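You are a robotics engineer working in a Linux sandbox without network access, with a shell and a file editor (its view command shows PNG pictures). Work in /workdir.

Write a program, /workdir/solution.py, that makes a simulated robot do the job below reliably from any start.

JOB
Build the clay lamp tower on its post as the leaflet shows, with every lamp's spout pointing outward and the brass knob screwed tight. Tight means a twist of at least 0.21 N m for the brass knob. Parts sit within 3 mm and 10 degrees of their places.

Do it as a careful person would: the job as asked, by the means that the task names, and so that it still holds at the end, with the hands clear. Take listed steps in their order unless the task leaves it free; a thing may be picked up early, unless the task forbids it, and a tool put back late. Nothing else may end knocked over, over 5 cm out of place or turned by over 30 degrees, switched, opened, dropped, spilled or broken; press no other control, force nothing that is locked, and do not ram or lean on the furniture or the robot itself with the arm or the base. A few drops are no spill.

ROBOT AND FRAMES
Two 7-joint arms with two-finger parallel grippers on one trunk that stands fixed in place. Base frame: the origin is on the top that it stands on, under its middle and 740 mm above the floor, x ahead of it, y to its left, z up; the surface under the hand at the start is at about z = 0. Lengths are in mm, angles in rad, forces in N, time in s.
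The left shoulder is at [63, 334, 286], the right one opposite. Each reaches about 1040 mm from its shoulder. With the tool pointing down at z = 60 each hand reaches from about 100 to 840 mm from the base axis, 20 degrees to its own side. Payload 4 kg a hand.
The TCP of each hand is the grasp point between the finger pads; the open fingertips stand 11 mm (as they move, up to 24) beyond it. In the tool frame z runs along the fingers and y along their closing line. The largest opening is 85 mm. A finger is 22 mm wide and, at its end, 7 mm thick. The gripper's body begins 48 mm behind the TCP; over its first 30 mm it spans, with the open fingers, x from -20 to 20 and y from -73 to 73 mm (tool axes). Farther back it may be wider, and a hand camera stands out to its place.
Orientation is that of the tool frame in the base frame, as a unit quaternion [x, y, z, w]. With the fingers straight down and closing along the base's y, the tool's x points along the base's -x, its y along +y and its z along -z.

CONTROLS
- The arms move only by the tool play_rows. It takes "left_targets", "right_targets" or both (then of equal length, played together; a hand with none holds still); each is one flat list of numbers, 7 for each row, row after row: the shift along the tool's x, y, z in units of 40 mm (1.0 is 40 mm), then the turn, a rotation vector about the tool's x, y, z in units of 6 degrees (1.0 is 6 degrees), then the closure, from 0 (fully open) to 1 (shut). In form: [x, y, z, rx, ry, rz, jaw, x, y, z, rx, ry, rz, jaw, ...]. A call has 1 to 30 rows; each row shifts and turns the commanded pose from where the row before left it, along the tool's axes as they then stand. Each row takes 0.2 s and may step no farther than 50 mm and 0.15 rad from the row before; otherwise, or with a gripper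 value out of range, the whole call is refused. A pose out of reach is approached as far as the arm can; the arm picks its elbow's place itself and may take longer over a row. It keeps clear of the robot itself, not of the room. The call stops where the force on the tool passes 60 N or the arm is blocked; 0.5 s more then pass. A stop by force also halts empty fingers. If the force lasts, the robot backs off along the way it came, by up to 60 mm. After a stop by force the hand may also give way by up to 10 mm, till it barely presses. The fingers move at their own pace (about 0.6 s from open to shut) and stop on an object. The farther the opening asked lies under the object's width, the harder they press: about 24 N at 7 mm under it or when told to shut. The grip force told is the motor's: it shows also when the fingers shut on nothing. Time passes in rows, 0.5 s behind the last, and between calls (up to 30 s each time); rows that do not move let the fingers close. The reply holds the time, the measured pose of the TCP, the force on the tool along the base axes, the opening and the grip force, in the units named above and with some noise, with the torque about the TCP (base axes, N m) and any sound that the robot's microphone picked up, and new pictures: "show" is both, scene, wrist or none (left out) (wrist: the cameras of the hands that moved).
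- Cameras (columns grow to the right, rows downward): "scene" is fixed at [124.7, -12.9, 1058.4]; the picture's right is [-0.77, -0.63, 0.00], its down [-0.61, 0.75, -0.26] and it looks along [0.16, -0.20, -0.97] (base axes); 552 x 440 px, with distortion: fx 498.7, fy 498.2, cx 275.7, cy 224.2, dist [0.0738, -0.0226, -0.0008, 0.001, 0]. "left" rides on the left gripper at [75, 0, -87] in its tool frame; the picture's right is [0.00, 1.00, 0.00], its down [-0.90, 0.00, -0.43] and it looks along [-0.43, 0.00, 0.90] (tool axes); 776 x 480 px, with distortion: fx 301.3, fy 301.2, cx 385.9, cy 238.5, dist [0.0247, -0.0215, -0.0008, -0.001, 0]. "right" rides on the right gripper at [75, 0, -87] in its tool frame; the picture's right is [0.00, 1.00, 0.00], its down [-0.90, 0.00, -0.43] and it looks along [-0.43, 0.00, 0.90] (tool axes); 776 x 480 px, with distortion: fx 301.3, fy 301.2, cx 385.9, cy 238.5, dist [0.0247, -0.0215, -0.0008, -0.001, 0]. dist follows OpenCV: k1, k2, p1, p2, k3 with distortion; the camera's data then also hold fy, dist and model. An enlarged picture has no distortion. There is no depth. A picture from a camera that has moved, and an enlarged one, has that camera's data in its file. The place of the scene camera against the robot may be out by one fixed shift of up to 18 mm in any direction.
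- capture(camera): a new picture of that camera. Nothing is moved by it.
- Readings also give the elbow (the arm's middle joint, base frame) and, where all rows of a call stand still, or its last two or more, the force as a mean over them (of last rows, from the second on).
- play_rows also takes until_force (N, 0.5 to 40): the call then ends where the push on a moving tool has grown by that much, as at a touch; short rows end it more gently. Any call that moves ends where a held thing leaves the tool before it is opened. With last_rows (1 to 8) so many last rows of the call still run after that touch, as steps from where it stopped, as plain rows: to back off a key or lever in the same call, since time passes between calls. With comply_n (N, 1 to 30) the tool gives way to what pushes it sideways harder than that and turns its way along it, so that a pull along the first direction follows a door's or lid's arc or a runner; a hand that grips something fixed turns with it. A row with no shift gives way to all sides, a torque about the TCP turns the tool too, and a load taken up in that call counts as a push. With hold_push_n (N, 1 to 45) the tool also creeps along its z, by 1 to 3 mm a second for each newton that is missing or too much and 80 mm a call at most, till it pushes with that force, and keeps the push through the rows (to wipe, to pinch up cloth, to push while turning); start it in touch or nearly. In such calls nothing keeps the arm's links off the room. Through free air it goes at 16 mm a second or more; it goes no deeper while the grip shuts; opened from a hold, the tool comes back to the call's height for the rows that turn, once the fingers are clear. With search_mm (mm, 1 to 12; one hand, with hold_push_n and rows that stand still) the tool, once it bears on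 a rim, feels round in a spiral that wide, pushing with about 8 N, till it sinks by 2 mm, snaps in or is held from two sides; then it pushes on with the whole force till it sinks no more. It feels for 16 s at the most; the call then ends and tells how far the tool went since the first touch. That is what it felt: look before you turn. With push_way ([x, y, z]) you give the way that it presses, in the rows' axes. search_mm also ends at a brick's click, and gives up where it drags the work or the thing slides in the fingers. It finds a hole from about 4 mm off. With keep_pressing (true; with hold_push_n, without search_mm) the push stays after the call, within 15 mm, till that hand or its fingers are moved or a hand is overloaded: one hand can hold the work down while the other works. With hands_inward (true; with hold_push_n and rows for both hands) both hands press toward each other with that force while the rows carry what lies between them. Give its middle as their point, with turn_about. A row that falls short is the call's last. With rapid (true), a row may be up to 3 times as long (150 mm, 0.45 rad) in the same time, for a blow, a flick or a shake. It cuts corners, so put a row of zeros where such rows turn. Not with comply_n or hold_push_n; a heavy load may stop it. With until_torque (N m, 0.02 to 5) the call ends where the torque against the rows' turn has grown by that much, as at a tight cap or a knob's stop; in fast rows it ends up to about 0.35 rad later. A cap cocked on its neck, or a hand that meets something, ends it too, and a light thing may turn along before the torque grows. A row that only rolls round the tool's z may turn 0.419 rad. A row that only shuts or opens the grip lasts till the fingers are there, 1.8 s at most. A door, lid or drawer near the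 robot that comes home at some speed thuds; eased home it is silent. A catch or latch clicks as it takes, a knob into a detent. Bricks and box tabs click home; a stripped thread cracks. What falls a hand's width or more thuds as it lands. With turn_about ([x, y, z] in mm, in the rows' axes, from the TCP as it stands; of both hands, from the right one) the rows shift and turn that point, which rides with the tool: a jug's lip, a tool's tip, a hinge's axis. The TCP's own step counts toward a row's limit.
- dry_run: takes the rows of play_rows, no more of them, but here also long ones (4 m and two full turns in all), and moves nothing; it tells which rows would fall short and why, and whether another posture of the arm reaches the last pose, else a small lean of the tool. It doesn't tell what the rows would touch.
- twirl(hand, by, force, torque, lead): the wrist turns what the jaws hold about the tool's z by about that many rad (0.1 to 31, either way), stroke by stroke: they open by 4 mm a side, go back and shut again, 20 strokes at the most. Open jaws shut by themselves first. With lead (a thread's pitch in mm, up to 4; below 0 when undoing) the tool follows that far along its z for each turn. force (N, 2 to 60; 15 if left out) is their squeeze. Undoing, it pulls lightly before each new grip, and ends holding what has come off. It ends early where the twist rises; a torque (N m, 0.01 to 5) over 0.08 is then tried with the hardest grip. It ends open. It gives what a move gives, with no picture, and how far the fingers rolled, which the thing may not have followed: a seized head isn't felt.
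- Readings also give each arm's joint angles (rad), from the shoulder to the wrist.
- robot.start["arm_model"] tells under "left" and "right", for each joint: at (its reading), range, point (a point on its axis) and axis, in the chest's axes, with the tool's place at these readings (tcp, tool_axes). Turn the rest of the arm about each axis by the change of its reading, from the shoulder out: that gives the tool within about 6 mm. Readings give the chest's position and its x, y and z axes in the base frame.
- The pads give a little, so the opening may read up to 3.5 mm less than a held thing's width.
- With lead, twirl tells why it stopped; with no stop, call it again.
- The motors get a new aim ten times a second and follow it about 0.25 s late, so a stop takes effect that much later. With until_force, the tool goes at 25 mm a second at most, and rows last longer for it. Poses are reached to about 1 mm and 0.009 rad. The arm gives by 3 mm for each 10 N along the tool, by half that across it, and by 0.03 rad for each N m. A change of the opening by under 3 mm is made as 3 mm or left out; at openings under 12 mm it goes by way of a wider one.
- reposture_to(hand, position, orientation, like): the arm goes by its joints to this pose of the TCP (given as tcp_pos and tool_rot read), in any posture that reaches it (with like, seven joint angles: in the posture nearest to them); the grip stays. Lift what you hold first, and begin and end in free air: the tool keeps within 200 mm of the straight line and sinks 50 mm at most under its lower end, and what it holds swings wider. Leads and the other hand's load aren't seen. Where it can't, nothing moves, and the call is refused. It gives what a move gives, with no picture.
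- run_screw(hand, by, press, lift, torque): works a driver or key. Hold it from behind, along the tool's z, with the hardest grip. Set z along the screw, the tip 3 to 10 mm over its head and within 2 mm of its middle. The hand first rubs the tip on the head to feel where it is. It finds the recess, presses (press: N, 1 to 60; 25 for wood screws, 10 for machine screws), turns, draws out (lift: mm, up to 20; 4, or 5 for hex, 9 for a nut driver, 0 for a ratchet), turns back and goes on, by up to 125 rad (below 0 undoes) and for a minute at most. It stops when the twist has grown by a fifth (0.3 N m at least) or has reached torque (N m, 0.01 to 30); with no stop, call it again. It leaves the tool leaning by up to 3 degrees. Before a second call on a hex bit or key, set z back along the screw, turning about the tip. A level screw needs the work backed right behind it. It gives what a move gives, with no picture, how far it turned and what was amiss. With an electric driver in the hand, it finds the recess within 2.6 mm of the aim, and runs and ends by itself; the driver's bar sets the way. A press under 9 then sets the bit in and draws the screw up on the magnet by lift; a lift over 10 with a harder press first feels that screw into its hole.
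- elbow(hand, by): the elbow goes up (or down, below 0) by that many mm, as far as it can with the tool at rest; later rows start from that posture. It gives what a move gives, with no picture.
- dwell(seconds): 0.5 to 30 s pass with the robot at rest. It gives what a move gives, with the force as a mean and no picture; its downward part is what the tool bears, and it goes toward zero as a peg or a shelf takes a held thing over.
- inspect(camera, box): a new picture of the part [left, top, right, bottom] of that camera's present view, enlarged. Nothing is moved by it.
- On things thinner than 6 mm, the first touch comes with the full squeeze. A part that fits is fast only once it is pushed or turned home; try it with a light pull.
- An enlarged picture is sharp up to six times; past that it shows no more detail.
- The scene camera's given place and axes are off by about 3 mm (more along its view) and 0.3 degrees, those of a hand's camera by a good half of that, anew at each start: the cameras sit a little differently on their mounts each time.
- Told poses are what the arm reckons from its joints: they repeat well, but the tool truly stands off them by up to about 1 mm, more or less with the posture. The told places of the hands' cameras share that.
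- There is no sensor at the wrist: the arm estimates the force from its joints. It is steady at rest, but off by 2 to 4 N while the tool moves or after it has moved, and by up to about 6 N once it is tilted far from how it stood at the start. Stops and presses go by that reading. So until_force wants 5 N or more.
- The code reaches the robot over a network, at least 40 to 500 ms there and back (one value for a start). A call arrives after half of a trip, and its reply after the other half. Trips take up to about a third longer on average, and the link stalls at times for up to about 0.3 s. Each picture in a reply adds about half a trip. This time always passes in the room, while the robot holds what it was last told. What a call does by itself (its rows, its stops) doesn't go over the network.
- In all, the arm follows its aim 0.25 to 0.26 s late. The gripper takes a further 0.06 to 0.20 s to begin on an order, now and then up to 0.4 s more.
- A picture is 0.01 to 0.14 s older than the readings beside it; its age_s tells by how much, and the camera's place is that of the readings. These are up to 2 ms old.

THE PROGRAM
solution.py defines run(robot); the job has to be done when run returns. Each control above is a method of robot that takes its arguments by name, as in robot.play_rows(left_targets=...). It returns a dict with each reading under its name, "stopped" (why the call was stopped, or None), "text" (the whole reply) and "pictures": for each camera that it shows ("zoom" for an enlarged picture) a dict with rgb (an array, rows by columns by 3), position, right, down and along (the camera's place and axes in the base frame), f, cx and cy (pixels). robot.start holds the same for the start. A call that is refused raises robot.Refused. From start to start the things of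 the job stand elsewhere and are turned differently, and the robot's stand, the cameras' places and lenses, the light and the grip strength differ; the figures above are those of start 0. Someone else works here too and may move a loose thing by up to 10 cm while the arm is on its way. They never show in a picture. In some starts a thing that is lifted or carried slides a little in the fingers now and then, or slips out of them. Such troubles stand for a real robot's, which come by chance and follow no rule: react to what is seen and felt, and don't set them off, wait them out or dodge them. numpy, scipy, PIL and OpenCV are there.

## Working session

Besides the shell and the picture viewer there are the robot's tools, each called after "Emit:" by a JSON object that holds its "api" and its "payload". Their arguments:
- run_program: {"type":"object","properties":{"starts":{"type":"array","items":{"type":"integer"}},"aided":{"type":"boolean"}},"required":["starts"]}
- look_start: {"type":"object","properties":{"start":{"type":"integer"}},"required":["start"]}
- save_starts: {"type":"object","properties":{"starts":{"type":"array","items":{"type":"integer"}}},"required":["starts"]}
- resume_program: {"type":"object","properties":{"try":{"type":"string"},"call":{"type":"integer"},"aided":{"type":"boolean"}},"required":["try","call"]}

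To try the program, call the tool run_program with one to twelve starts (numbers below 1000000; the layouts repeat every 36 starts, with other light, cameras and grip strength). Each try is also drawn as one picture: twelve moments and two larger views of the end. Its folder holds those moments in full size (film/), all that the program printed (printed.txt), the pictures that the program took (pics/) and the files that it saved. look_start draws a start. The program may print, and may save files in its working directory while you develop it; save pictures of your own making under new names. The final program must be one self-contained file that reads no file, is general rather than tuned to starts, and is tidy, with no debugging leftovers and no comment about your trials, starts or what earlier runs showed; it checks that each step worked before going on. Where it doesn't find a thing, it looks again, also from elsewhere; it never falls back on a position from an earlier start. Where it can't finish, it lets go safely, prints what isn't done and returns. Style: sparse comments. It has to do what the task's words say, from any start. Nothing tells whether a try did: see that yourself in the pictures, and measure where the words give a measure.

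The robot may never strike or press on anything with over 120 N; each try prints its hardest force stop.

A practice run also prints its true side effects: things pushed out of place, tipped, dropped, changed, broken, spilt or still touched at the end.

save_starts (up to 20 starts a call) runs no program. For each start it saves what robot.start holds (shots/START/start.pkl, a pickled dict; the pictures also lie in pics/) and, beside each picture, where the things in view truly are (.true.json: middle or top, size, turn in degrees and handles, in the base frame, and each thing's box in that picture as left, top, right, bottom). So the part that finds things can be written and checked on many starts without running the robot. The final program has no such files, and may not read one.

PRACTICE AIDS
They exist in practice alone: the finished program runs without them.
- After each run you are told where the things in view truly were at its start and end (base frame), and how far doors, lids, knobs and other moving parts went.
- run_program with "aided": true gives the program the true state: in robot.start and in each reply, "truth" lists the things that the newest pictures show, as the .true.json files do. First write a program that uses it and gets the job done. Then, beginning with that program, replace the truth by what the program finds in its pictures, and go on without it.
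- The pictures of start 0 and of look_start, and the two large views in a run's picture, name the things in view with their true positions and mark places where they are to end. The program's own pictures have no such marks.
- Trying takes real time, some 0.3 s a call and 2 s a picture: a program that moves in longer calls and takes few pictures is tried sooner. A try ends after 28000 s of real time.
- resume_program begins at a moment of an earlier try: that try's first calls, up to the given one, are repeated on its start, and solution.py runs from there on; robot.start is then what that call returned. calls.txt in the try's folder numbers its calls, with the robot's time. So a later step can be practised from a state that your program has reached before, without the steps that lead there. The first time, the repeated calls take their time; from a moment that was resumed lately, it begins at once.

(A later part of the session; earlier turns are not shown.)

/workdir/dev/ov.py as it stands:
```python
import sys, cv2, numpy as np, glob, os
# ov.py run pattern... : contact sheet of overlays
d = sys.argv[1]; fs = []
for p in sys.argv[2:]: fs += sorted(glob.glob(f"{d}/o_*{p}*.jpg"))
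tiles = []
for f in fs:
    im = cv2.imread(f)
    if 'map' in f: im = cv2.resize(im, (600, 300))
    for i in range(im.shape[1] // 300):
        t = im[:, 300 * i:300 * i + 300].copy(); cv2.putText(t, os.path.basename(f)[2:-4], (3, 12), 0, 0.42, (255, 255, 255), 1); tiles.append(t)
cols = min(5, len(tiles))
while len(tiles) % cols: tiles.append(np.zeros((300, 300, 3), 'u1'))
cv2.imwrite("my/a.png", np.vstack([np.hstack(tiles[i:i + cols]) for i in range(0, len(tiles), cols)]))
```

```bash
cd /workdir && echo "== 0" && tail -22 runs/010_start0/log.txt | cut -c1-200 && echo "== 3" && tail -22 runs/010_start3/log.txt | cut -c1-200 && echo "== 35" && grep -v -E " look | feel |confirm" runs/010_start35/log.txt | cut -c1-170
```

```text
== 0
  562 plan red lamp left cost 3.2 tilt 0 lean 0 az -135 z 32 | world slant 0 toward -1
  569    confirm 0.7 red lamp m0.22 n32 err [-0.4  0.7 -0.5] tilt 0/0 dyaw 0.3 #412
  575    gripped 47.7 18.3 [-0.2 -0.4  0.6] [ 0.3 -1.5  0. ]
  579    feel 0.40/0.35 d[-0.   0.1 -0.2] r[-0.   0.   0.8] | d[ 1.3 -0.1 -1.6] r[-0.6 -1.  -0.1] red lamp m0.40 n30 err [-0.3 -0.4  0.1] tilt 0/0 dyaw 1.1 #418
  586    look wide tier [0. 0. 0.]
  586    tower d[ 0.4  0.9 -0.7] r0.0 wide tier m0.44 n99 err [ 0.7  0.8 -0.7] tilt 0/1 dyaw -0.3 #424
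  586    feel 0.36/0.28 d[ 0.8 -0.1 -0. ] r[ 0.   0.  -1.9] | d[ 2.5  0.  -1.5] r[ 0.4 -2.1 -2.1] red lamp m0.36 n30 err [ 0.3  0.5 -0.5] tilt 0/0 dyaw -1.0 #425
  594    over the mouth [ 0.4  0.8 13. ] [-0.  -0.  -0.2] [ 1.  -1.3  1.1]
  597    lowered [ 0.2 -0.6  0.2] [-0.  -0.  -0.2] [ 0.9 -2.1  0.7] 47.7
  604    look red lamp [0. 0. 0.]
  604    verify d[-0.3 -1.  -0.4] r[-0.1  0.2  1. ] red lamp m0.19 n32 err [0.5 0.4 0.1] tilt 0/0 dyaw -0.3 #439
  604 DONE red lamp real 714
  604    reposture left [ 1.   1.   0.5  0.4 -0.4  1.8  1.5]
  606 TROUBLE the left arm did not get where it was sent
  611    reposture left [ 0.9  1.1  0.5  0.  -0.5  2.   1.5]
  612 TROUBLE the left arm did not get where it was sent
  614    reposture left [ 0.9  1.1  0.5  0.  -0.5  2.   1.5]
  615 TROUBLE the left arm did not get where it was sent
  618    reposture left [ 0.9  1.1  0.5  0.  -0.5  2.   1.5]
  619 TROUBLE the left arm did not get where it was sent
  621    reposture left [ 0.9  1.1  0.5  0.  -0.5  2.   1.5]
  622 TROUBLE the left arm did not get where it was sent
== 3
  235    feel 0.37/0.36 d[-0.3  0.2 -0. ] r[-0.   0.1  0.1] | d[-0.3  0.1 -0.1] r[-0.1  0.1  0.1] wide tier m0.37 n71 err [1.2 0.2 0.1] tilt 0/0 dyaw 0.1 #215
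  240    over the mouth [ -0.3   0.1 130.4] [-0.2  0.3  0.2] [-0.2  1.1  0.7]
  244    stopped: stopped in row 7 (left hand): the force on the tool changed by as much as was asked; the commanded pose now lies on the row's line, as far along as the tool got [ 382.1 -173.9  208.3
  244    lowered [ -0.1  -0.  103.8] [ 0.2  0.1 -0.3] [ 0.2  1.2 -0.1] 36.5
  246    feel 0.36/0.33 d[ 0.2 -0.2  0.2] r[-0.   0.1  0.2] | d[ 0.1 -0.2  0.3] r[-0.1  0.2  0.2] wide tier m0.36 n64 err [ 1.3  0.3 -0.3] tilt 0/0 dyaw -0.0 #224
  249    look foot [-100.  150.    0.]
  251    look foot [-50.  50.   0.]
  251    tower d[ 0.  -0.1  0.9] r1.4 foot m0.38 n35 err [ 2.3 -0.3  1.1] tilt 0/0 dyaw 0.0 #233
  251    feel 0.39/0.36 d[-0.2  0.1  0.1] r[-0.   0.1 -0.1] | d[ 0.2  0.  -0. ] r[-0.5 -0.3 -0.4] wide tier m0.39 n69 err [ 1.4  0.1 -0.4] tilt 0/0 dyaw -0.1 #234
  257    over the mouth [  0.4   0.1 130.3] [-0.5  0.2  0.3] [-0.4  1.6  0.1]
  260    stopped: stopped in row 7 (left hand): the force on the tool changed by as much as was asked; the commanded pose now lies on the row's line, as far along as the tool got [ 381.4 -173.8  207. 
  260    lowered [ -0.7   0.1 102.9] [ 0.   0.  -0.1] [-0.2  2.1  0. ] 36.5
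  262    feel 0.34/0.30 d[-0.  -0.1  0.1] r[-0.   0.1  0.3] | d[ 0.  -0.2  0. ] r[-0.1  0.4  0.2] wide tier m0.34 n64 err [0.8 0.5 0.3] tilt 0/0 dyaw 0.2 #243
  265    look foot [-100.  150.    0.]
  267    look foot [-100.  100.    0.]
  267    tower d[0.2 0.3 0.7] r-2.9 foot m0.35 n27 err [2.5 0.  0.8] tilt 0/0 dyaw 0.0 #252
  267    feel 0.34/0.29 d[ 0.1  0.  -0.6] r[-0.  -0.  -0.1] | d[ 0.4 -0.  -1.1] r[-0.1  0.1 -0.3] wide tier m0.34 n72 err [ 1.  -0.1  0.7] tilt 0/0 dyaw 0.0 #253
  267 TROUBLE there is no place to set the wide tier down
  269 TROUBLE there is no place to set the wide tier down
  270 TROUBLE there is no place to set the wide tier down
  271 TROUBLE there is no place to set the wide tier down
  272 TROUBLE there is no place to set the wide tier down
== 35
   15 centre [404.  12.]
   47 survey: 15 things; offsets [ 1.3 -1.2  4.7] [-0.5  0.4  1.9] real 52
   47 plan short bead left cost 2.8 tilt 60 lean 56 az 0 z 27 | world slant 4 toward 175
   65    examine short bead m0.55 n45 err [ 2.2 -1.4 -2.6] tilt 53/53 dyaw 0.0 #49
   65 plan short bead left cost 2.8 tilt 53 lean 56 az 0 z 27 | world slant 3 toward 177
   78    gripped 39.2 33.8 [ 0.1 -0.4  0.8] [ 0.4 -0.1  0.9]
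   92    tower d[-0.5  1.3 -0.7] r3.3 foot m0.30 n20 err [-0.9  1.1  1.4] tilt 0/0 dyaw 0.0 #69
   98    over the mouth [ -0.2   1.  158.8] [-0.3 -0.3 -0. ] [ 0.9 -1.1 -0.4]
  102    stopped: stopped in row 8 (left hand): the force on the tool changed by as much as was asked; the commanded pose now lies on the row's line, as far along as the 
  102    lowered [  1.1   0.1 121.3] [ 0.2 -0.1  0.2] [ 3.5 -0.6 -0.3] 39.2
  111    tower d[ 0.3 -1.  -1.6] r0.4 foot m0.25 n40 err [-0.6  0.1  0.5] tilt 0/0 dyaw 0.0 #88
  120    over the mouth [-0.3  0.1  9.9] [-0.  -0.   0.1] [-1.  -1.   0.2]
  122    lowered [-0.4  0.1 -0.4] [-0.  -0.   0.1] [ 1.1 -0.5  1.6] 39.2
  128 plan short bead left cost 3.8 tilt 0 lean -50 az 15 z 28 | world slant 50 toward -120
  138    examine short bead m0.29 n64 err [ 2.  0. -0.] tilt 0/0 dyaw 0.0 #109
  138 plan short bead left cost 3.6 tilt 0 lean -50 az 15 z 28 | world slant 50 toward -115
  152    gripped 40.0 33.9 [-0.7 -0.5 -0.1] [-2.8 -0.9  2.2]
  164    tower d[ 2.4 -1.3 -0.1] r4.1 foot m0.15 n29 err [ 1.8 -1.2  2. ] tilt 0/0 dyaw 0.0 #129
  171    over the mouth [ -0.2  -0.  159.1] [ 0.1  0.  -0.2] [-2.8  1.4  0. ]
  181    lowered [-0.4 -0.3 -0.4] [ 0.1 -0.   0.1] [-6.3  4.8  6. ] 39.6
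  187 DONE short bead real 224
  195    tower d[-1.3  0.3 -0.3] r-3.1 foot m0.10 n32 err [ 0.5 -0.9  1.8] tilt 0/0 dyaw 0.0 #148
  196    post 0.0 clear 2.11 [-0.3 -0.2] ('err', array([ 0.2, -1.1]), np.float64(0.0))
  196 plan wide tier left cost 1.9 tilt 0 lean -35 az -105 z 36 | world slant 35 toward -60
  205    examine wide tier m0.35 n235 err [ 0.5  1.1 -0. ] tilt 0/0 dyaw 0.0 #159
  205 plan wide tier left cost 2.6 tilt 0 lean -35 az -105 z 36 | world slant 35 toward -60
  218    gripped 36.4 34.2 [-0.4  0.2 -0.2] [-1.5 -0.6  3.6]
  229    tower d[ 1.   0.8 -0.3] r-3.9 foot m0.63 n35 err [ 1.4 -0.1  1.8] tilt 0/0 dyaw 0.0 #179
  236    over the mouth [  0.2  -0.1 130.8] [ 0.1  0.1 -0.1] [-3.1  0.2  0.6]
  246    lowered [-0.4  0.2 -0.3] [ 0.1  0.1 -0. ] [-3.4  0.7  5. ] 36.4
  254    verify d[ 0.4  0.6 -0.4] r[-0.1 -0.1 -0.2] wide tier m0.28 n85 err [ 1.8  0.6 -0.4] tilt 0/0 dyaw -0.2 #195
  254 DONE wide tier real 320
  254 plan red lamp left cost 4.1 tilt 18 lean -18 az -15 z 36 | world slant 34 toward 95
  266    examine red lamp m0.32 n54 err [ 0.3 -1.8 -1.4] tilt 12/12 dyaw 0.0 #205
  272 plan red lamp left cost 3.5 tilt 12 lean -18 az -15 z 33 | world slant 29 toward 92
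  286    gripped 47.2 33.9 [-0.4 -0.2 -0.2] [-0.5  0.8 -1.2]
  299    tower d[ 0.2  0.3 -0.5] r0.1 wide tier m0.34 n68 err [ 1.6  0.2 -0.5] tilt 0/0 dyaw -0.0 #225
  306    over the mouth [-0.2 -0.5 13.2] [ 0.   0.1 -0.1] [-1.6 -0.2  0.8]
  309    lowered [ 0.5  0.3 -0.1] [-0.1 -0.3  0.3] [-1.6  0.5  1.3] 47.2
  316    verify d[ 0.8 -1.  -0.2] r[-0.2  0.1 -9.3] red lamp m0.12 n32 err [ 0.7 -0.7  1.3] tilt 0/0 dyaw -0.4 #240
  316 plan red lamp left cost 1.4 tilt 0 lean -18 az -15 z 33 | world slant 18 toward -114
  324    examine red lamp m0.15 n64 err [ 0.9 -0.1 -0. ] tilt 0/0 dyaw -0.2 #250
  324 plan red lamp left cost 1.5 tilt 0 lean -18 az -15 z 36 | world slant 18 toward -114
  336    gripped 47.2 33.7 [-0.  -0.3  0.7] [-2.8  1.7  0.1]
  344    tower d[-0.1 -0.1 -0.5] r1.4 wide tier m0.29 n79 err [ 1.5  0.1 -0.5] tilt 0/0 dyaw 0.4 #267
  351    over the mouth [-0.2 -0.2 12.8] [ 0.  -0.   0.2] [-1.7 -1.1  1.2]
  354    lowered [0.  0.3 0. ] [ 0.   0.1 -0.3] [-1.7 -0.6  0.7] 47.2
  361    verify d[ 0.6 -0.7 -0.3] r[-0.3 -0.1  1.8] red lamp m0.16 n32 err [ 1.1 -0.5  1.2] tilt 0/0 dyaw -0.8 #282
  361 DONE red lamp real 453
  361 plan red lamp left cost 2.1 tilt 0 lean -35 az 45 z 34 | world slant 35 toward -122
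  370    examine red lamp m0.21 n67 err [ 1.3 -0.5 -0.5] tilt 0/0 dyaw 0.5 #292
  370 plan red lamp left cost 2.0 tilt 0 lean -35 az 45 z 34 | world slant 35 toward -120
  384    gripped 47.6 34.2 [-0.1 -0.2  0. ] [-3.6 -0.1  0.9]
  392    tower d[ 0.7 -0.2 -0.3] r0.5 wide tier m0.34 n75 err [ 2.2 -0.1 -0.3] tilt 0/0 dyaw -0.1 #309
  400    over the mouth [-0.1  0.9 13.5] [ 0.  -0.  -0.1] [-3.7 -1.1  1.5]
  403    lowered [-0.6 -0.8 -0.5] [-0.   0.3 -0.1] [-4.7  0.3  1.7] 47.6
  410    verify d[-0.4 -2.  -0.4] r[-1.1  0.5 11.5] red lamp m0.21 n32 err [ 1.  -1.3  1.1] tilt 1/1 dyaw -0.6 #324
  410 plan red lamp left cost 1.6 tilt 1 lean -35 az 30 z 34 | world slant 34 toward -137
  418    examine red lamp m0.28 n69 err [ 1.6 -0.8 -0.2] tilt 0/1 dyaw -1.0 #334
  418 plan red lamp left cost 1.7 tilt 0 lean 18 az 165 z 36 | world slant 18 toward -2
  433    gripped 47.6 34.1 [ 0.  -0.  -0.1] [-1.1  0.5  0.7]
  441    tower d[-1.6 -1.6 -0.8] r0.0 wide tier m0.27 n98 err [ 0.7 -1.7 -0.8] tilt 0/0 dyaw -0.1 #351
  448    over the mouth [ 0.2 -0.2 12.3] [ 0.1  0.5 -0.1] [-1.2  0.1 -2.4]
  451    lowered [-0.9  0.1 -0.2] [ 0.1 -0.1 -0. ] [-1.2  0.8 -0.4] 47.2
  458    verify d[-0.4 -1.1 -0.5] r[-0.1 -0.7 -2.5] red lamp m0.22 n32 err [ 0.2 -1.2  1. ] tilt 1/1 dyaw 0.4 #366
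  458 DONE red lamp real 584
  458 plan red lamp left cost 4.4 tilt 0 lean -35 az 45 z 34 | world slant 35 toward -106
  469    examine red lamp m0.28 n64 err [ 0.9  0.3 -0.5] tilt 0/0 dyaw -1.2 #376
  469 plan red lamp left cost 4.2 tilt 0 lean -35 az 45 z 34 | world slant 35 toward -106
  481    gripped 47.6 33.2 [0.7 0.2 0.4] [-4.6  1.1  1.9]
  492    tower d[-1.9 -0.  -1.6] r0.9 wide tier m0.58 n86 err [-1.3 -0.7 -1.6] tilt 0/1 dyaw 0.7 #393
  499    over the mouth [ 0.4 -0.1 13.3] [-0.1 -0.3  0.1] [-0.2 -0.1  1.9]
  502    lowered [-0.3 -0.4 -0.6] [-0.1  0.2  0.1] [-0.1 -0.2 -0.3] 47.6
  509    verify d[ 0.5 -0.4 -0.4] r[ -0.1  -0.8 -16.4] red lamp m0.24 n32 err [-0.1 -0.4  0.1] tilt 1/0 dyaw 1.4 #408
  509 plan red lamp left cost 2.3 tilt 1 lean -18 az 30 z 36 | world slant 17 toward 16
  517    examine red lamp m0.26 n64 err [-0.5 -0.8 -1.9] tilt 0/0 dyaw -0.1 #418
  517 plan red lamp left cost 2.1 tilt 0 lean -18 az 30 z 36 | world slant 18 toward 15
  530    gripped 47.2 34.3 [1.1 0.6 0.8] [ 1.8 -0.5 -0.3]
  538    tower d[ 0.4 -0.1 -1.3] r-0.9 wide tier m0.44 n78 err [-0.9 -1.9 -1.3] tilt 0/0 dyaw -0.2 #435
  544    over the mouth [ 0.4 -0.  12.9] [ 0.  -0.  -0.3] [-1.7  0.3  1. ]
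  547    lowered [0.1 0.3 0.4] [-0.  -0.   0.2] [-1.1 -0.4  0.2] 47.2
  554    verify d[ 1.6  0.9 -0.3] r[ 0.1 -0.3  1.3] red lamp m0.16 n32 err [ 0.6 -1.3  0.2] tilt 0/0 dyaw 0.1 #450
  554 DONE red lamp real 728
  554 plan red lamp left cost 2.0 tilt 0 lean 0 az 135 z 32 | world slant 0 toward -56
  564    examine red lamp m0.13 n55 err [ 0.6 -0.4 -0.5] tilt 0/0 dyaw 0.7 #460
  564 plan red lamp left cost 1.9 tilt 0 lean 0 az 135 z 32 | world slant 0 toward -54
  576    gripped 40.4 0.1 [ 0.1 -0.3  0.2] [-2.2  0.4 -0.3]
  576 TROUBLE the fingers missed the red lamp
  611    whole tower [ 0.8  1.4 -0.7] 0.7224777878951272
  611 survey: 15 things; offsets [ 1.3 -1.2  4.7] [-0.5  0.4  1.9] real 790
  611 plan red lamp left cost 2.0 tilt 0 lean 0 az -135 z 32 | world slant 0 toward 34
  624    examine red lamp m0.14 n64 err [-0.1 -0.3 -0.5] tilt 0/0 dyaw -0.9 #509
  624 plan red lamp left cost 1.6 tilt 0 lean 0 az -135 z 32 | world slant 0 toward 34
  636    gripped 47.6 33.4 [-0.7  0.5  0.4] [-1.7  0.2  1.5]
  646    tower d[ 0.3  0.  -0.9] r0.0 wide tier m0.32 n103 err [ 0.2 -0.4 -0.9] tilt 0/0 dyaw 0.1 #526
  653    over the mouth [-0.2 -0.2 13.4] [ 0.1 -0.1 -0.1] [-1.   1.   0.5]
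  656    lowered [ 0.5 -0.3 -0.3] [ 0.2  0.4 -0.1] [-1.8 -0.7  0.5] 47.6
  662    verify d[ 1.2 -0.6 -0.5] r[-0.2 -0.2 -0.8] red lamp m0.24 n32 err [ 0.5 -0.  -0.1] tilt 0/0 dyaw 0.3 #541
  662 DONE red lamp real 864
  662 plan tall bead left cost 3.5 tilt 0 lean 35 az -120 z 40 | world slant 35 toward -117
  673    examine tall bead m0.18 n42 err [ 0.3 -0.2 -0. ] tilt 0/0 dyaw 0.0 #551
  673 plan tall bead left cost 3.3 tilt 0 lean 35 az -120 z 36 | world slant 35 toward -119
  686    gripped 40.0 33.3 [-0.5 -0.3 -0.1] [-0.2  0.2 -1.3]
  698    tower d[ 0.3 -0.2 -2.3] r-0.3 wide tier m0.49 n195 err [ 0.5  0.4 -2.3] tilt 0/0 dyaw -0.2 #571
  705    over the mouth [ 0.3 -0.1 99.1] [-0.1  0.1  0.1] [-1.2 -1.6 -1.5]
  713    lowered [ 0.1  0.2 -0.9] [-0.4 -0.4  0.2] [-0.7  0.2  4.1] 39.6
  718 DONE tall bead real 933
  724    tower d[-0.1 -0.3 -1.3] r-0.0 wide tier m0.26 n93 err [ 0.5  0.1 -1.3] tilt 0/0 dyaw -0.3 #590
  725    post 0.0 clear 2.19 [0.  0.2] ('err', array([ 0.5, -0.7]), np.float64(0.0))
  725 plan narrow tier left cost 2.0 tilt 0 lean 48 az -120 z 34 | world slant 48 toward -100
  734    examine narrow tier m0.25 n173 err [ 0.1  0.1 -0. ] tilt 0/0 dyaw -0.1 #601
  734 plan narrow tier left cost 1.8 tilt 0 lean 48 az -120 z 34 | world slant 48 toward -100
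  747    gripped 36.4 34.2 [0.4 0.4 0.1] [ 0.7  1.  -0.9]
  759    tower d[-0.2  0.2 -2.6] r0.0 wide tier m0.50 n153 err [ 0.2  0.3 -2.6] tilt 0/0 dyaw -0.3 #621
  766    over the mouth [ 0.1  0.1 53.4] [ 0.2  0.  -0. ] [-1.2 -1.2 -2.4]
  772    lowered [0.2 0.3 0.1] [-0.3 -0.  -0.2] [-1.1 -0.6  5. ] 36.4
  779    verify d[ 0.1 -0.5 -0.9] r[ 0.6 -0.5  2. ] narrow tier m0.32 n76 err [ 0.2 -0.4 -0.9] tilt 1/0 dyaw -0.0 #637
  779 DONE narrow tier real 1017
  786    via a rest 0.0
  786    via a rest 0.8726646259971648
  786 TROUBLE there is no way to take the yellow lamp
  814    whole tower [ 0.3 -0.  -0.4] 0.8494867316095693
  814 survey: 15 things; offsets [ 1.3 -1.2  4.7] [-0.5  0.4  1.9] real 1056
  814    via a rest 0.0
  814    via a rest 0.8726646259971648
  814 TROUBLE there is no way to take the yellow lamp
  821    reposture left [ 1.  -0.3  1.   1.9  0.2  1.4 -0.1]
  852    whole tower [-0.7  0.4 -0.1] 0.7328829122571983
  852 survey: 15 things; offsets [ 1.3 -1.2  4.7] [-0.5  0.4  1.9] real 1097
  852    off: yellow lamp [ 236.2 -312.6   16.4] err [2.2 4.3 3.3] tilt 56/56 dyaw 0.0
  852 plan yellow lamp right cost 4.5 tilt 56 lean 80 az 165 z 27 | world slant 27 toward -173
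  865    examine yellow lamp m0.17 n26 err [ 0.4 -0.4 -0.5] tilt 57/56 dyaw 0.0 #707
  873    via a rest 0.0
  873 plan yellow lamp right cost 6.9 tilt 57 lean 71 az -45 z 29 | world slant 18 toward -173
  889    gripped 47.6 34.0 [-0.2  0.5  0.2] [-1.8  1.4  0.9]
  902    over the mouth [ 0.3 -0.5 10.1] [-0.1  0.2  0.1] [-1.3  0.2 -1.2]
  905    lowered [0.4 0.  0.8] [0.2 0.3 0.2] [0.  1.3 3.2] 47.6
  918 plan yellow lamp left cost 2.5 tilt 0 lean 0 az -165 z 32 | world slant 0 toward 15
  928    examine yellow lamp m0.18 n64 err [ 0.1 -1.4 -0.5] tilt 0/0 dyaw -0.3 #743
  928 plan yellow lamp left cost 2.0 tilt 0 lean 0 az -165 z 32 | world slant 0 toward 17
  940    gripped 47.2 33.9 [ 0.2 -0.4  0. ] [-0.8  0.2  0.3]
  949    tower d[ 0.7 -0.9 -0.6] r-0.1 narrow tier m0.17 n76 err [ 0.6 -0.3 -0.6] tilt 0/0 dyaw 0.0 #760
  956    over the mouth [-0.2 -0.2 12.4] [ 0.  -0.1 -0.2] [-1.2 -0.1  1.7]
  959    lowered [0.2 0.9 1.4] [-0.2  0.2 -0. ] [-2.5  1.7  2.8] 47.2
  965    verify d[-0.   0.7 -0.6] r[-0.2 -0.4  0. ] yellow lamp m0.23 n27 err [-0.1 -1.   0.9] tilt 0/0 dyaw 0.0 #775
  965 DONE yellow lamp real 1242
  965 plan yellow lamp left cost 1.1 tilt 0 lean 0 az 165 z 32 | world slant 0 toward -65
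  974    examine yellow lamp m0.23 n64 err [ 0.5 -0.5 -0.5] tilt 0/0 dyaw 0.5 #785
  974 plan yellow lamp left cost 1.1 tilt 0 lean 0 az 165 z 32 | world slant 0 toward -64
  987    gripped 47.2 33.8 [-0.7 -0.   0.3] [-2.7  0.3  0.5]
  997    tower d[-0.3 -0.8 -0.8] r-0.8 narrow tier m0.28 n80 err [ 0.3 -1.1 -0.8] tilt 0/0 dyaw 0.2 #802
 1004    over the mouth [ 0.3 -0.1 13.1] [ 0.1  0.  -0.2] [-0.6  1.5  0.4]
 1007    lowered [ 0.3 -0.2  0.9] [0.1 0.  0.3] [-1.7 -0.3  1.3] 46.8
 1013    verify d[ 0.6  1.1 -0.6] r[ 0.2 -0.5 -0.9] yellow lamp m0.23 n27 err [ 0.5 -1.1  0.8] tilt 1/0 dyaw -0.6 #817
 1013 DONE yellow lamp real 1305
 1013 plan yellow lamp left cost 1.5 tilt 0 lean 0 az 165 z 32 | world slant 0 toward -101
 1024    examine yellow lamp m0.16 n64 err [ 0.2 -0.4 -0.5] tilt 0/0 dyaw 0.2 #827
 1024 plan yellow lamp left cost 1.4 tilt 0 lean 0 az 165 z 32 | world slant 0 toward -102
 1036    gripped 47.2 32.9 [-0.2 -0.3 -0.5] [-2.4  1.   0.7]
 1045    tower d[ 1.3  1.  -1.1] r0.1 narrow tier m0.48 n77 err [ 1.6 -0.1 -1.1] tilt 0/0 dyaw 0.4 #844
 1052    over the mouth [-0.4 -0.6 13.6] [ 0.  -0.4 -0.4] [-1.6  1.4  0.9]
 1055    lowered [-0.6  0.1  0.1] [0.  0.2 0.1] [-2.1  1.3  0.5] 47.2
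 1061    verify d[ 0.4 -0.1 -0.6] r[-0.3  0.3 -0.5] yellow lamp m0.22 n28 err [ 0.2 -0.1 -0.1] tilt 0/0 dyaw -0.2 #859
 1061 DONE yellow lamp real 1371
 1069 plan yellow lamp right cost 2.8 tilt 0 lean -35 az -30 z 34 | world slant 35 toward -57
 1078    examine yellow lamp m0.21 n64 err [-1.4  1.2 -0.5] tilt 0/0 dyaw -0.1 #872
 1078 plan yellow lamp right cost 2.4 tilt 0 lean -35 az -30 z 34 | world slant 35 toward -55
 1090    gripped 47.2 33.9 [ 0.3  0.4 -0.4] [ 0.2  1.4 -1.4]
 1099    tower d[-2.4  5.5  0.8] r-0.8 narrow tier m0.64 n99 err [-0.8  5.3  0.8] tilt 0/0 dyaw -0.4 #889
 1107    over the mouth [-0.  -0.6 10.5] [ 0.1  0.1 -0. ] [ 0.2  1.4 -1.6]
 1110    lowered [ 0.8  0.1 -0.6] [ 0.1  0.1 -0. ] [ 0.7  1.5 -1.6] 47.2
 1116 plan yellow lamp right cost 2.6 tilt 50 lean 56 az 180 z 32 | world slant 6 toward 135
 1127    examine yellow lamp m0.37 n70 err [-0.  -0.2  1.3] tilt 46/45 dyaw 0.0 #910
 1135    via a rest 0.0
 1135 plan yellow lamp right cost 2.7 tilt 46 lean -35 az 180 z 32 | world slant 14 toward 154
 1150    gripped 47.6 33.7 [-0.5 -0.7  0.2] [-1.3  2.3  1.1]
 1166    over the mouth [-0.7 -0.3 10.7] [-0.1 -0.4 -0.1] [ 0.4  1.6 -1.2]
 1169    lowered [-0.2 -0.6 -0.4] [-0.1 -0.4 -0.1] [ 1.6  1.6 -1. ] 47.6
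 1179 plan yellow lamp right cost 3.6 tilt 0 lean 18 az 180 z 33 | world slant 18 toward -45
 1188    examine yellow lamp m0.21 n62 err [-0.6  0.2 -0.5] tilt 0/0 dyaw -0.1 #947
 1188 plan yellow lamp right cost 1.5 tilt 0 lean -18 az 180 z 33 | world slant 18 toward -45
 1200    gripped 47.6 33.5 [0.2 0.1 0.4] [0.6 1.7 0.2]
 1213    tower d[ 1.4 -4.8 -0.1] r0.6 narrow tier m0.82 n93 err [ 0.6  0.5 -0.1] tilt 0/0 dyaw 0.2 #964
 1220    over the mouth [-0.4  0.5 13.1] [-0.   0.4  0.1] [-1.7  1.   1.9]
 1223    lowered [ 0.5 -0.2  0.1] [ 0.1 -0.1  0.1] [-1.6  2.2  1.6] 47.6
 1229    verify d[-1.4  0.5 -0.5] r[ 0.3  0.4 -0. ] yellow lamp m0.21 n27 err [-0.7 -0.3 -0. ] tilt 0/0 dyaw 0.2 #979
 1229 DONE yellow lamp real 1598
 1229 plan brass knob right cost 2.7 tilt 0 lean -18 az 15 z 29 | world slant 18 toward 14
 1240    examine brass knob m0.66 n72 err [-1.5  0.1 -0. ] tilt 0/0 dyaw 0.0 #989
 1240 plan brass knob right cost 1.7 tilt 0 lean -18 az -15 z 28 | world slant 18 toward -11
 1254    gripped 29.2 34.3 [ 0.4 -0.   0.5] [0.8 0.2 0.2]
 1266    tower d[-2.2 -0.1 -1.1] r0.1 narrow tier m0.59 n209 err [-1.6  0.4 -1.1] tilt 0/0 dyaw 0.3 #1009
 1272    over the mouth [-0.  -0.1 16.2] [ 0.2 -0.1 -0. ] [-1.4  1.4 -1.1]
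 1277    stopped: stopped in row 4 (right hand): the force on the tool changed by as much as was asked; the commanded pose now lies on the row's line, as far along as the
 1277    lowered [0.1 0.2 5.3] [ 0.1 -0.  -0. ] [-1.3  0.5  1.5] 29.2
 1284    stopped: stopped in row 3 (right hand): it sank and bears again, or is held from two sides; the commanded pose is now the measured one [405.3  13.1 213.2] [-1.2 
 1284    searched -4.076688371631349 [-2.3 -3.8 -4.1] [-1.2  0.2  1.6]
 1290    verify d[-0.6 -1.2 -0.5] r[-0.3  0.2 41.1] brass knob m0.93 n24 err [-2.3 -1.7 -1.5] tilt 0/0 dyaw 0.0 #1026
 1290 DONE brass knob real 1720
 1296 TROUBLE no arm reaches the tower
 1325    whole tower [ 1.9 -0.3 -0.7] 0.7706943871303751
 1325 survey: 15 things; offsets [ 1.3 -1.2  4.7] [-0.5  0.4  1.9] real 1757
 1325 TROUBLE no arm reaches the tower
 1359    whole tower [-0.5  0.7 -0.7] 0.9198691910380467
 1359 survey: 15 things; offsets [ 1.3 -1.2  4.7] [-0.5  0.4  1.9] real 1791
 1359 TROUBLE no arm reaches the tower
 1394    whole tower [ 0.4 -0.4 -0.5] 0.931970368564983
 1394 survey: 15 things; offsets [ 1.3 -1.2  4.7] [-0.5  0.4  1.9] real 1826
 1394 TROUBLE no arm reaches the tower
 1421    whole tower [ 0.3 -0.1 -0.7] 0.8050056742304592
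 1421 survey: 15 things; offsets [ 1.3 -1.2  4.7] [-0.5  0.4  1.9] real 1854
 1421 TROUBLE no arm reaches the tower
```

```bash
cd /workdir && echo "== 0" && grep -E "plan|verify|via|TROUBLE|DONE|stopped" runs/010_start0/log.txt | cut -c1-150; echo "== 3"; sed -n '1,22p' runs/010_start3/log.txt | cut -c1-190; echo "== 35"; awk '$1>=78 && $1<=112 || $1>=284 && $1<=316 || $1>=384 && $1<=410 || $1>=481 && $1<=509 || $1>=564 && $1<=576 || $1>=1090 && $1<=1116 || $1>=1254 && $1<=1272' runs/010_start35/log.txt | grep -E "feel|confirm|look" | cut -c1-190; python3 dev/ov.py runs/010_start35 0889 0964 1009 0063 0070 0226 0310 0394 046 1010 1026
```

```text
== 0
   50 plan short bead left cost 2.8 tilt 0 lean 56 az -120 z 27 | world slant 56 toward -117
   69 plan short bead left cost 1.8 tilt 0 lean 56 az -135 z 25 | world slant 56 toward -134
  121 DONE short bead real 137
  129 plan wide tier left cost 2.3 tilt 0 lean -35 az -165 z 36 | world slant 35 toward -120
  139 plan wide tier left cost 2.2 tilt 0 lean -35 az -165 z 36 | world slant 35 toward -120
  184 plan wide tier left cost 2.3 tilt 0 lean -35 az -165 z 36 | world slant 35 toward -30
  194 plan wide tier left cost 2.4 tilt 0 lean -35 az -165 z 36 | world slant 35 toward -30
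  247    verify d[ 0.5  1.4 -0. ] r[0.1 0.4 0.1] wide tier m0.30 n74 err [ 1.7  1.1 -0. ] tilt 0/0 dyaw 0.1 #176
  247 DONE wide tier real 288
  254    via a rest 0.0
  254 plan red lamp left cost 2.4 tilt 49 lean -50 az -165 z 30 | world slant 4 toward 4
  268    via a rest 0.0
  268 plan red lamp left cost 2.9 tilt 49 lean 48 az 15 z 31 | world slant 2 toward -177
  308 plan red lamp left cost 2.0 tilt 0 lean -18 az -15 z 33 | world slant 18 toward -150
  318 plan red lamp left cost 1.8 tilt 0 lean -18 az -15 z 33 | world slant 18 toward -149
  358    verify d[-0.5  0.6 -0.3] r[-0.1  0.2  1.6] red lamp m0.15 n32 err [0.7 0.3 1.2] tilt 0/0 dyaw -0.4 #255
  358 DONE red lamp real 414
  358 plan red lamp left cost 2.8 tilt 0 lean 0 az 135 z 32 | world slant 0 toward -15
  371 plan red lamp left cost 2.5 tilt 0 lean 0 az 135 z 32 | world slant 0 toward -15
  413    verify d[-0.7 -0.2 -0.6] r[-0.5  0.  -1. ] red lamp m0.28 n32 err [-0.7  0.3  0.9] tilt 1/1 dyaw -0.3 #297
  413 DONE red lamp real 480
  413 plan red lamp left cost 3.8 tilt 0 lean -18 az 150 z 30 | world slant 18 toward -50
  423 plan red lamp left cost 3.8 tilt 0 lean -18 az 150 z 27 | world slant 18 toward -50
  457 plan red lamp left cost 3.6 tilt 0 lean -18 az 150 z 30 | world slant 18 toward -30
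  465 plan red lamp left cost 3.7 tilt 0 lean -18 az 150 z 27 | world slant 18 toward -29
  499 plan red lamp left cost 3.6 tilt 0 lean -18 az 150 z 30 | world slant 18 toward -30
  507 plan red lamp left cost 3.7 tilt 0 lean -18 az 150 z 27 | world slant 18 toward -29
  553 plan red lamp left cost 3.2 tilt 0 lean 0 az -135 z 32 | world slant 0 toward -0
  562 plan red lamp left cost 3.2 tilt 0 lean 0 az -135 z 32 | world slant 0 toward -1
  604    verify d[-0.3 -1.  -0.4] r[-0.1  0.2  1. ] red lamp m0.19 n32 err [0.5 0.4 0.1] tilt 0/0 dyaw -0.3 #439
  604 DONE red lamp real 714
  606 TROUBLE the left arm did not get where it was sent
  612 TROUBLE the left arm did not get where it was sent
  615 TROUBLE the left arm did not get where it was sent
  619 TROUBLE the left arm did not get where it was sent
  622 TROUBLE the left arm did not get where it was sent
== 3
   14 centre [ 386. -174.]
   41 survey: 15 things; offsets [ 1.4 -0.5  1.7] [ 0.6 -0.3  2.6] real 47
   41 plan short bead left cost 2.5 tilt 0 lean 56 az -105 z 25 | world slant 56 toward -104
   56    look short bead [0. 0. 0.]
   58    look short bead [  0. 150.   0.]
   58    examine short bead m0.33 n43 err [-0.4  0.  -0. ] tilt 0/0 dyaw 0.0 #49
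   58 plan short bead left cost 1.7 tilt 0 lean 56 az -105 z 25 | world slant 56 toward -103
   64    confirm 0.3 short bead m0.17 n21 err [-0.4  0.  -0. ] tilt 0/0 dyaw 0.0 #54
   70    gripped 39.1 28.3 [ 0.8 -0.5  0.6] [ 1.1 -3.   2.2]
   74    feel 0.52/0.38 d[-0.8  0.1 -0. ] r[-0.   0.   9.6] | d[-5.8 -1.4 -1.6] r[-3.4 18.3 17.1] short bead m0.52 n13 err [-0.5  0.3  0.4] tilt 0/0 dyaw 0.0 #60
   79    look foot [100. 200.   0.]
   81    look foot [200. 100.   0.]
   81    tower d[-1.  -1.2  1.1] r0.8 foot m0.40 n46 err [-1.5 -0.7  1.2] tilt 0/0 dyaw 0.0 #69
   81    feel 0.59/0.38 d[ 0.2  0.  -0.1] r[-0.  -0.   8.6] | d[ 1.   1.6 -1.2] r[ 5.8 -7.  18.4] short bead m0.59 n22 err [ 0.3 -0.   0.8] tilt 0/0 dyaw 0.0 #70
   87    over the mouth [ -0.4   0.5 158.4] [-0.  -0.2  0.1] [ 1.1 -2.1  1.5]
   98    lowered [ 0.1  0.6 -0.1] [ 0.   0.  -0.2] [ 3.  -0.3  7.7] 39.1
  103 DONE short bead real 126
  108    look foot [0. 0. 0.]
  108    tower d[0.6 1.1 0.5] r1.4 foot m0.16 n27 err [-0.9  0.4  0.6] tilt 0/0 dyaw 0.0 #88
  110    post 89.00000000000001 clear 2.07 [0.  0.1] ('err', array([-0.9,  0.5]), np.float64(0.0))
  110 plan wide tier left cost 2.3 tilt 0 lean -35 az -165 z 36 | world slant 35 toward -120
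  115    look wide tier [-100.  -50.    0.]
== 35
   82    feel 0.44/0.22 d[-0.5 -0.1  0.1] r[0.  0.  0.4] | d[ 1.3 -0.   2.4] r[-0.1 -6.3  1.3] short bead m0.22 n20 err [ 0.9 -0.5 -0.6] tilt 59/54 dyaw 0.0 #60
   89    look foot [-100.  200.    0.]
   92    look foot [0. 0. 0.]
   92    feel 0.50/0.38 d[ 1.1  0.1 -0.1] r[-0. -0.  1.] | d[-13.   -0.   -0.2] r[-0.7 53.2 -0.7] short bead m0.50 n13 err [ 0.7 -0.2  1.9] tilt 0/8 dyaw 0.0 #70
  104    feel 0.47/0.37 d[ 0.1  0.  -0. ] r[-0.   0.  -1.3] | d[-13.5  -0.5   0.5] r[-1.2 52.2  2.6] short bead m0.47 n12 err [1.1 0.7 1.5] tilt 0/5 dyaw 0.0 #79
  108    look foot [-100.  200.    0.]
  111    look foot [100. 200.   0.]
  111    feel 1.19/0.43 d[-1.   0.  -0.1] r[ 0.   0.  -6.1] | d[-9.4 -1.3 -5.2] r[-2.3 28.6 13.3] short bead m0.43 n18 err [-0.9 -2.3 -5.3] tilt 29/6 dyaw 0.0 #89
  290    feel 0.32/0.24 d[ 0.6 -0.   0.2] r[-0.  -0.1  7.3] | d[ 2.1 -0.1 -0.3] r[  0.   -3.  -19.3] red lamp m0.32 n24 err [-0.  -2.8 -1.1] tilt 12/12 dyaw 0.0 #219
  299    look wide tier [0. 0. 0.]
  299    feel 0.42/0.19 d[-0.3 -0.1  0.1] r[-0.1 -0.1  4.1] | d[-1.  -0.2  0.9] r[-0.7 -0.8  0.2] red lamp m0.19 n27 err [ 0.5  0.2 -1.1] tilt 1/1 dyaw 7.9 #226
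  316    look red lamp [0. 0. 0.]
  388    feel 0.40/0.29 d[-0.2  0.1 -0.2] r[-0.   0.1 -8. ] | d[ 1.3 -0.2 -1.2] r[-0.8 -0.4 -5.9] red lamp m0.40 n21 err [ 0.5  0.3 -0.5] tilt 0/0 dyaw -7.5 #303
  392    look wide tier [-50.   0.   0.]
  392    feel 0.34/0.33 d[ 0.2 -0.   0.1] r[ 0.   0.  -5.3] | d[ 0.8 -0.1 -0.2] r[-0.3 -0.3 18.8] red lamp m0.34 n26 err [ 0.6  0.5 -0.3] tilt 0/0 dyaw -12.0 #310
  410    look red lamp [0. 0. 0.]
  485    feel 1.04/0.96 d[-0.3  0.1 -0.2] r[-0.   0.  12.6] | d[ 0.1  0.6 -0.8] r[ 2.3 -0.6  5.8] red lamp m1.04 n23 err [ 1.2 -1.1 -0.5] tilt 0/1 dyaw 11.5 #387
  492    look wide tier [0. 0. 0.]
  492    feel 0.34/0.30 d[ 0.6  0.1 -0.1] r[-0.  -0.   6.5] | d[ 1.6  0.2 -0.6] r[ 0.5 -0.4  3.4] red lamp m0.34 n32 err [-0.4  0.2 -0.7] tilt 0/1 dyaw 18.4 #394
  509    look red lamp [0. 0. 0.]
  564    look red lamp [   0. -150.    0.]
  570    confirm 0.2 red lamp m0.19 n32 err [ 0.6 -0.4 -0.5] tilt 0/0 dyaw 0.7 #465
 1094    feel 1.57/0.47 d[ 1.1  0.  -0.2] r[ -0.1   0.  -17.6] | d[-1.8  0.1 -1.4] r[ 0.1 42.6 -0.2] yellow lamp m0.47 n34 err [-4.7  7.  -2.6] tilt 43/0 dyaw 8.0 #883
 1099    look narrow tier [  0. -50.   0.]
 1099    feel 0.89/0.72 d[ 0.9  0.3 -0.1] r[ -0.   -0.  -25.4] | d[ 1.6  0.3 -0.4] r[  2.3  -5.7 -38.5] yellow lamp m0.89 n39 err [-3.7  7.8  5.4] tilt 0/43 dyaw 0.0 #890
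 1258    feel 0.58/0.30 d[-0.3  0.  -0.3] r[ 0.  -0.1 11.2] | d[ 1.2  0.5 -0.7] r[ 1.3 -2.8  4.7] brass knob m0.30 n22 err [-1.5  0.4 -0.3] tilt 3/0 dyaw 0.0 #1000
 1264    look narrow tier [-50.  50.   0.]
 1266    look narrow tier [ 50. -50.   0.]
 1266    feel 1.07/0.56 d[-0.7 -0.1 -0.1] r[-0.   0.   4.3] | d[ 3.4 -1.4 -5. ] r[-3.7 -0.6 -7.4] brass knob m0.56 n17 err [-4.1 -3.3 -5.2] tilt 4/3 dyaw 0.0 #1010
```

View /workdir/my/a.png

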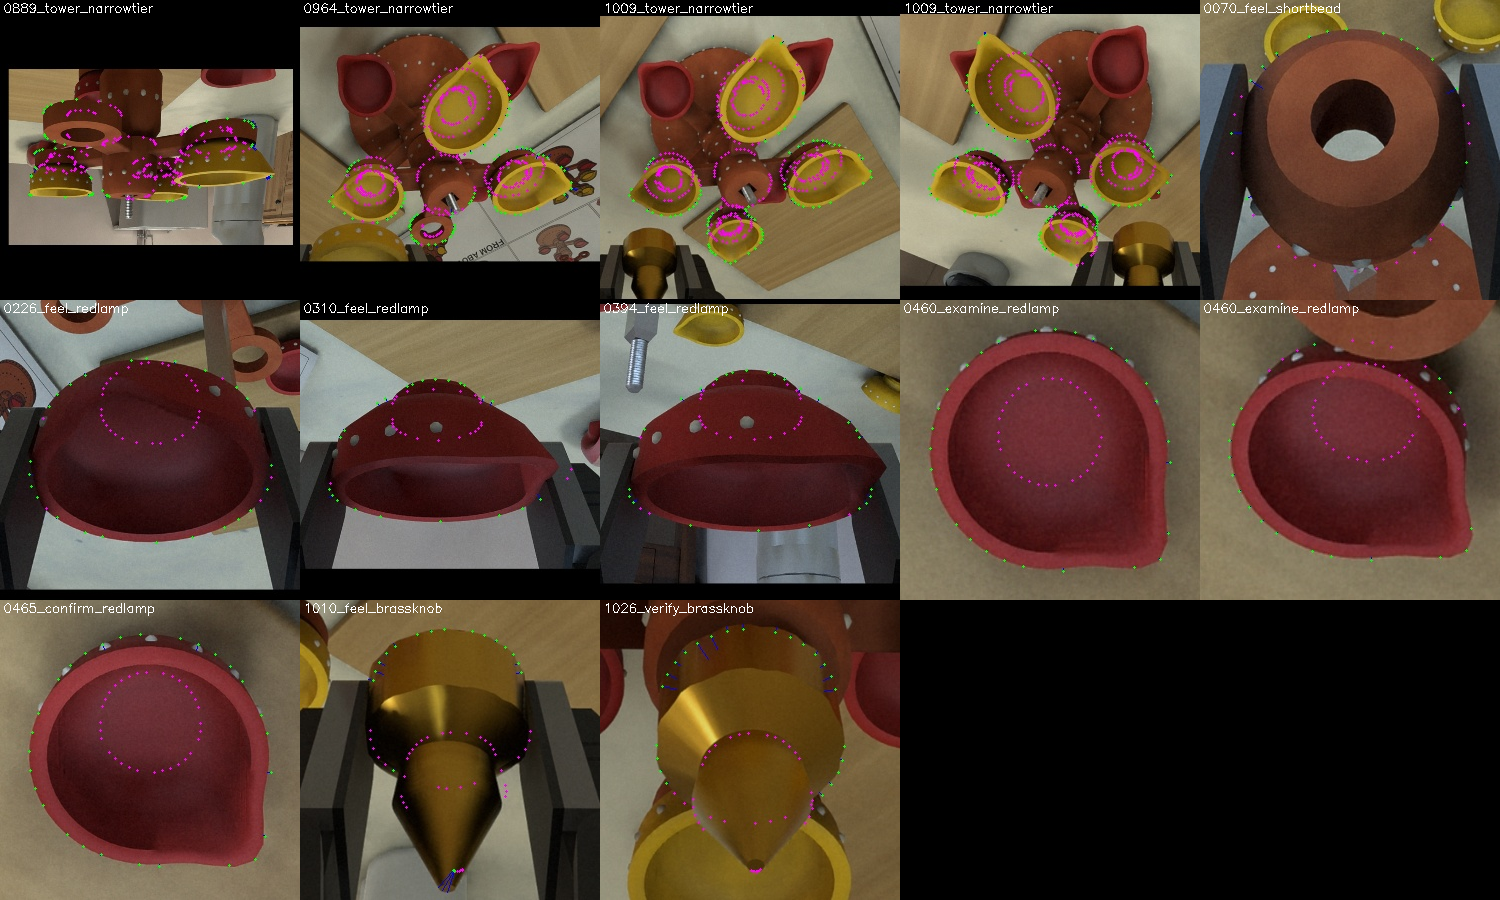

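```bash
cd /workdir && for s in 0 3 35; do ls -l --time-style=full-iso runs/010_start$s/log.txt runs/010_start$s/o_004*_map.jpg runs/010_start$s/film.png | awk '{print $7, $9}'; done; awk '$1>=139 && $1<=184 || $1>=423 && $1<=457' runs/010_start0/log.txt | cut -c1-170; awk '$1>=423 && $1<=460' /dev/null; grep -n -E " 4[3-5][0-9]\.[0-9] s" runs/010_start0/calls.txt | cut -d: -f2 | tr '\n' ';'; python3 dev/ov.py runs/010_start3 map; du -sh runs; df -h /workdir | tail -1
```

```text
00:00:00.000000000 runs/010_start0/film.png
18:48:41.566839348 runs/010_start0/log.txt
18:37:27.925480083 runs/010_start0/o_0042_map.jpg
00:00:00.000000000 runs/010_start3/film.png
18:42:35.084443214 runs/010_start3/log.txt
18:37:19.936789559 runs/010_start3/o_0040_map.jpg
00:00:00.000000000 runs/010_start35/film.png
19:07:27.476506161 runs/010_start35/log.txt
18:37:25.080695478 runs/010_start35/o_0040_map.jpg
  139    look wide tier [  50. -150.    0.]
  139    examine wide tier m0.38 n233 err [0.6 1.6 0. ] tilt 0/0 dyaw -0.2 #101
  139 plan wide tier left cost 2.2 tilt 0 lean -35 az -165 z 36 | world slant 35 toward -120
  146    confirm 0.5 wide tier m0.34 n107 err [0.6 1.6 0. ] tilt 0/0 dyaw -0.2 #106
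  152    gripped 36.5 23.5 [ 0.3 -0.1 -0.4] [ 0.3 -0.4  0.3]
  156    feel 0.28/0.27 d[-0.5  0.1 -0.2] r[0.  0.  0.1] | d[-0.5  0.1 -0.3] r[0.  0.1 0.1] wide tier m0.28 n81 err [0.7 1.7 0.7] tilt 0/0 dyaw -0.3 #112
  166    over the mouth [-0.  -0.6 10. ] [ 0.4 -0.2  0. ] [-0.6  0.4 -1.5]
  169    lowered [-0.5 -0.6  0.1] [-0.   0.2  0.1] [-0.5 -0.8  0.9] 36.5
  182    look foot [0. 0. 0.]
  182    tower d[0.2 0.2 0.9] r-0.1 foot m0.23 n32 err [0.3 0.6 0.7] tilt 0/0 dyaw 0.0 #129
  184    post 0.0 clear 2.33 [-0.1 -0.4] ('err', array([0.2, 0.1]), np.float64(0.0))
  184 plan wide tier left cost 2.3 tilt 0 lean -35 az -165 z 36 | world slant 35 toward -30
  423    look red lamp [150.   0.   0.]
  423    examine red lamp m0.32 n64 err [-0.2  1.3 -0.5] tilt 0/0 dyaw 0.3 #307
  423 plan red lamp left cost 3.8 tilt 0 lean -18 az 150 z 27 | world slant 18 toward -50
  430    confirm 0.5 red lamp m0.31 n32 err [-0.2  1.3 -0.5] tilt 0/0 dyaw 0.3 #312
  436    gripped 47.2 18.8 [ 0.3 -0.3 -0.2] [-0.2 -1.2  0.1]
  441    feel 0.37/0.30 d[ 0.1 -0.  -0.1] r[-0.  -0.  -1.1] | d[ 1.5 -0.1 -1. ] r[-0.4 -1.3 -1. ] red lamp m0.37 n28 err [-0.7  0.5 -0. ] tilt 0/0 dyaw -0.8 #318
  448    over the mouth [0.  0.1 9.7] [ 0.1  0.5 -0. ] [ 0.4 -0.2 -1.5]
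  451    lowered [ 0.7 -0.2 -0.5] [-0.2  0.2 -0.1] [-0.4  0.4  0.7] 47.2
  457 plan red lamp left cost 3.6 tilt 0 lean -18 az 150 z 30 | world slant 18 toward -30
312 430.1 s inspect;313 431.7 s play_rows;314 434.4 s play_rows;315 436.4 s play_rows;316 437.9 s play_rows;317 440.7 s play_rows;318 441.0 s inspect;319 441.5 s dry_run;320 443.1 s play_rows;321 445.5 s play_rows;322 446.9 s play_rows;323 448.4 s play_rows;324 450.3 s play_rows;325 451.4 s play_rows;326 452.6 s play_rows;327 454.4 s play_rows;328 457.0 s play_rows;329 457.7 s dry_run;330 458.9 s play_rows;512M	runs
/dev/vda        252G  2.1G   80G   3% /
```

View /workdir/my/a.png

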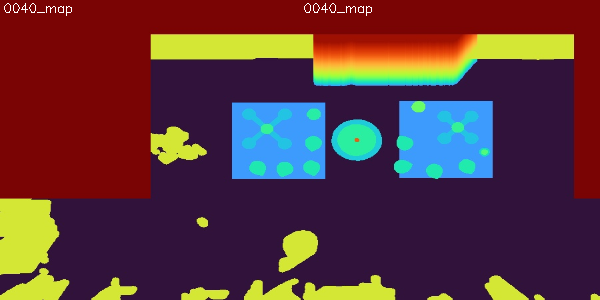

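```bash
cd /workdir && ls runs/010_start35/pics | wc -l; ls runs/010_start35/pics | sed -n '1,12p;60,70p' | tr '\n' ' '; cat dev/data.py; grep -c -E "capture|inspect" runs/010_start35/calls.txt; python3 -c "import cv2; print(cv2.__version__)"; cat $(ls runs/010_start35/pics/*zoom*.json | grep -v true | head -1)
```

```text
548
000_left.json 000_left.png 000_right.json 000_right.png 000_scene.json 000_scene.png 001_left.json 001_left.png 006_left.json 006_left.png 007_right.json 007_right.png 1011_zoom.png 1017_zoom.json 1017_zoom.png 101_zoom.json 101_zoom.png 1020_right.json 1020_right.png 1023_zoom.json 1023_zoom.png 1024_zoom.json 1024_zoom.png import pickle,glob,cv2,json,numpy as np
def survey(d):
    ps=pickle.load(open(d+'/survey.pkl','rb'))
    fs=sorted(f for f in glob.glob(d+'/pics/*.png') if not f.split('/')[-1].startswith('000'))
    truth={}
    for p,f in zip(ps,fs):
        p['rgb']=cv2.imread(f)[:,:,::-1].copy()
        for t in p['truth']: truth[(t['name'],tuple(t['centre']))]=t
    return ps,list(truth.values())
271
4.12.0
{"position": [466.9, 104.0, 344.6], "right": [0.0877, 0.9962, 0.0013], "down": [0.8655, -0.0769, 0.4949], "along": [0.493, -0.0423, -0.869], "f": 1208.3, "cx": 387.0, "cy": 561.8, "age_s": 0.037}
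```

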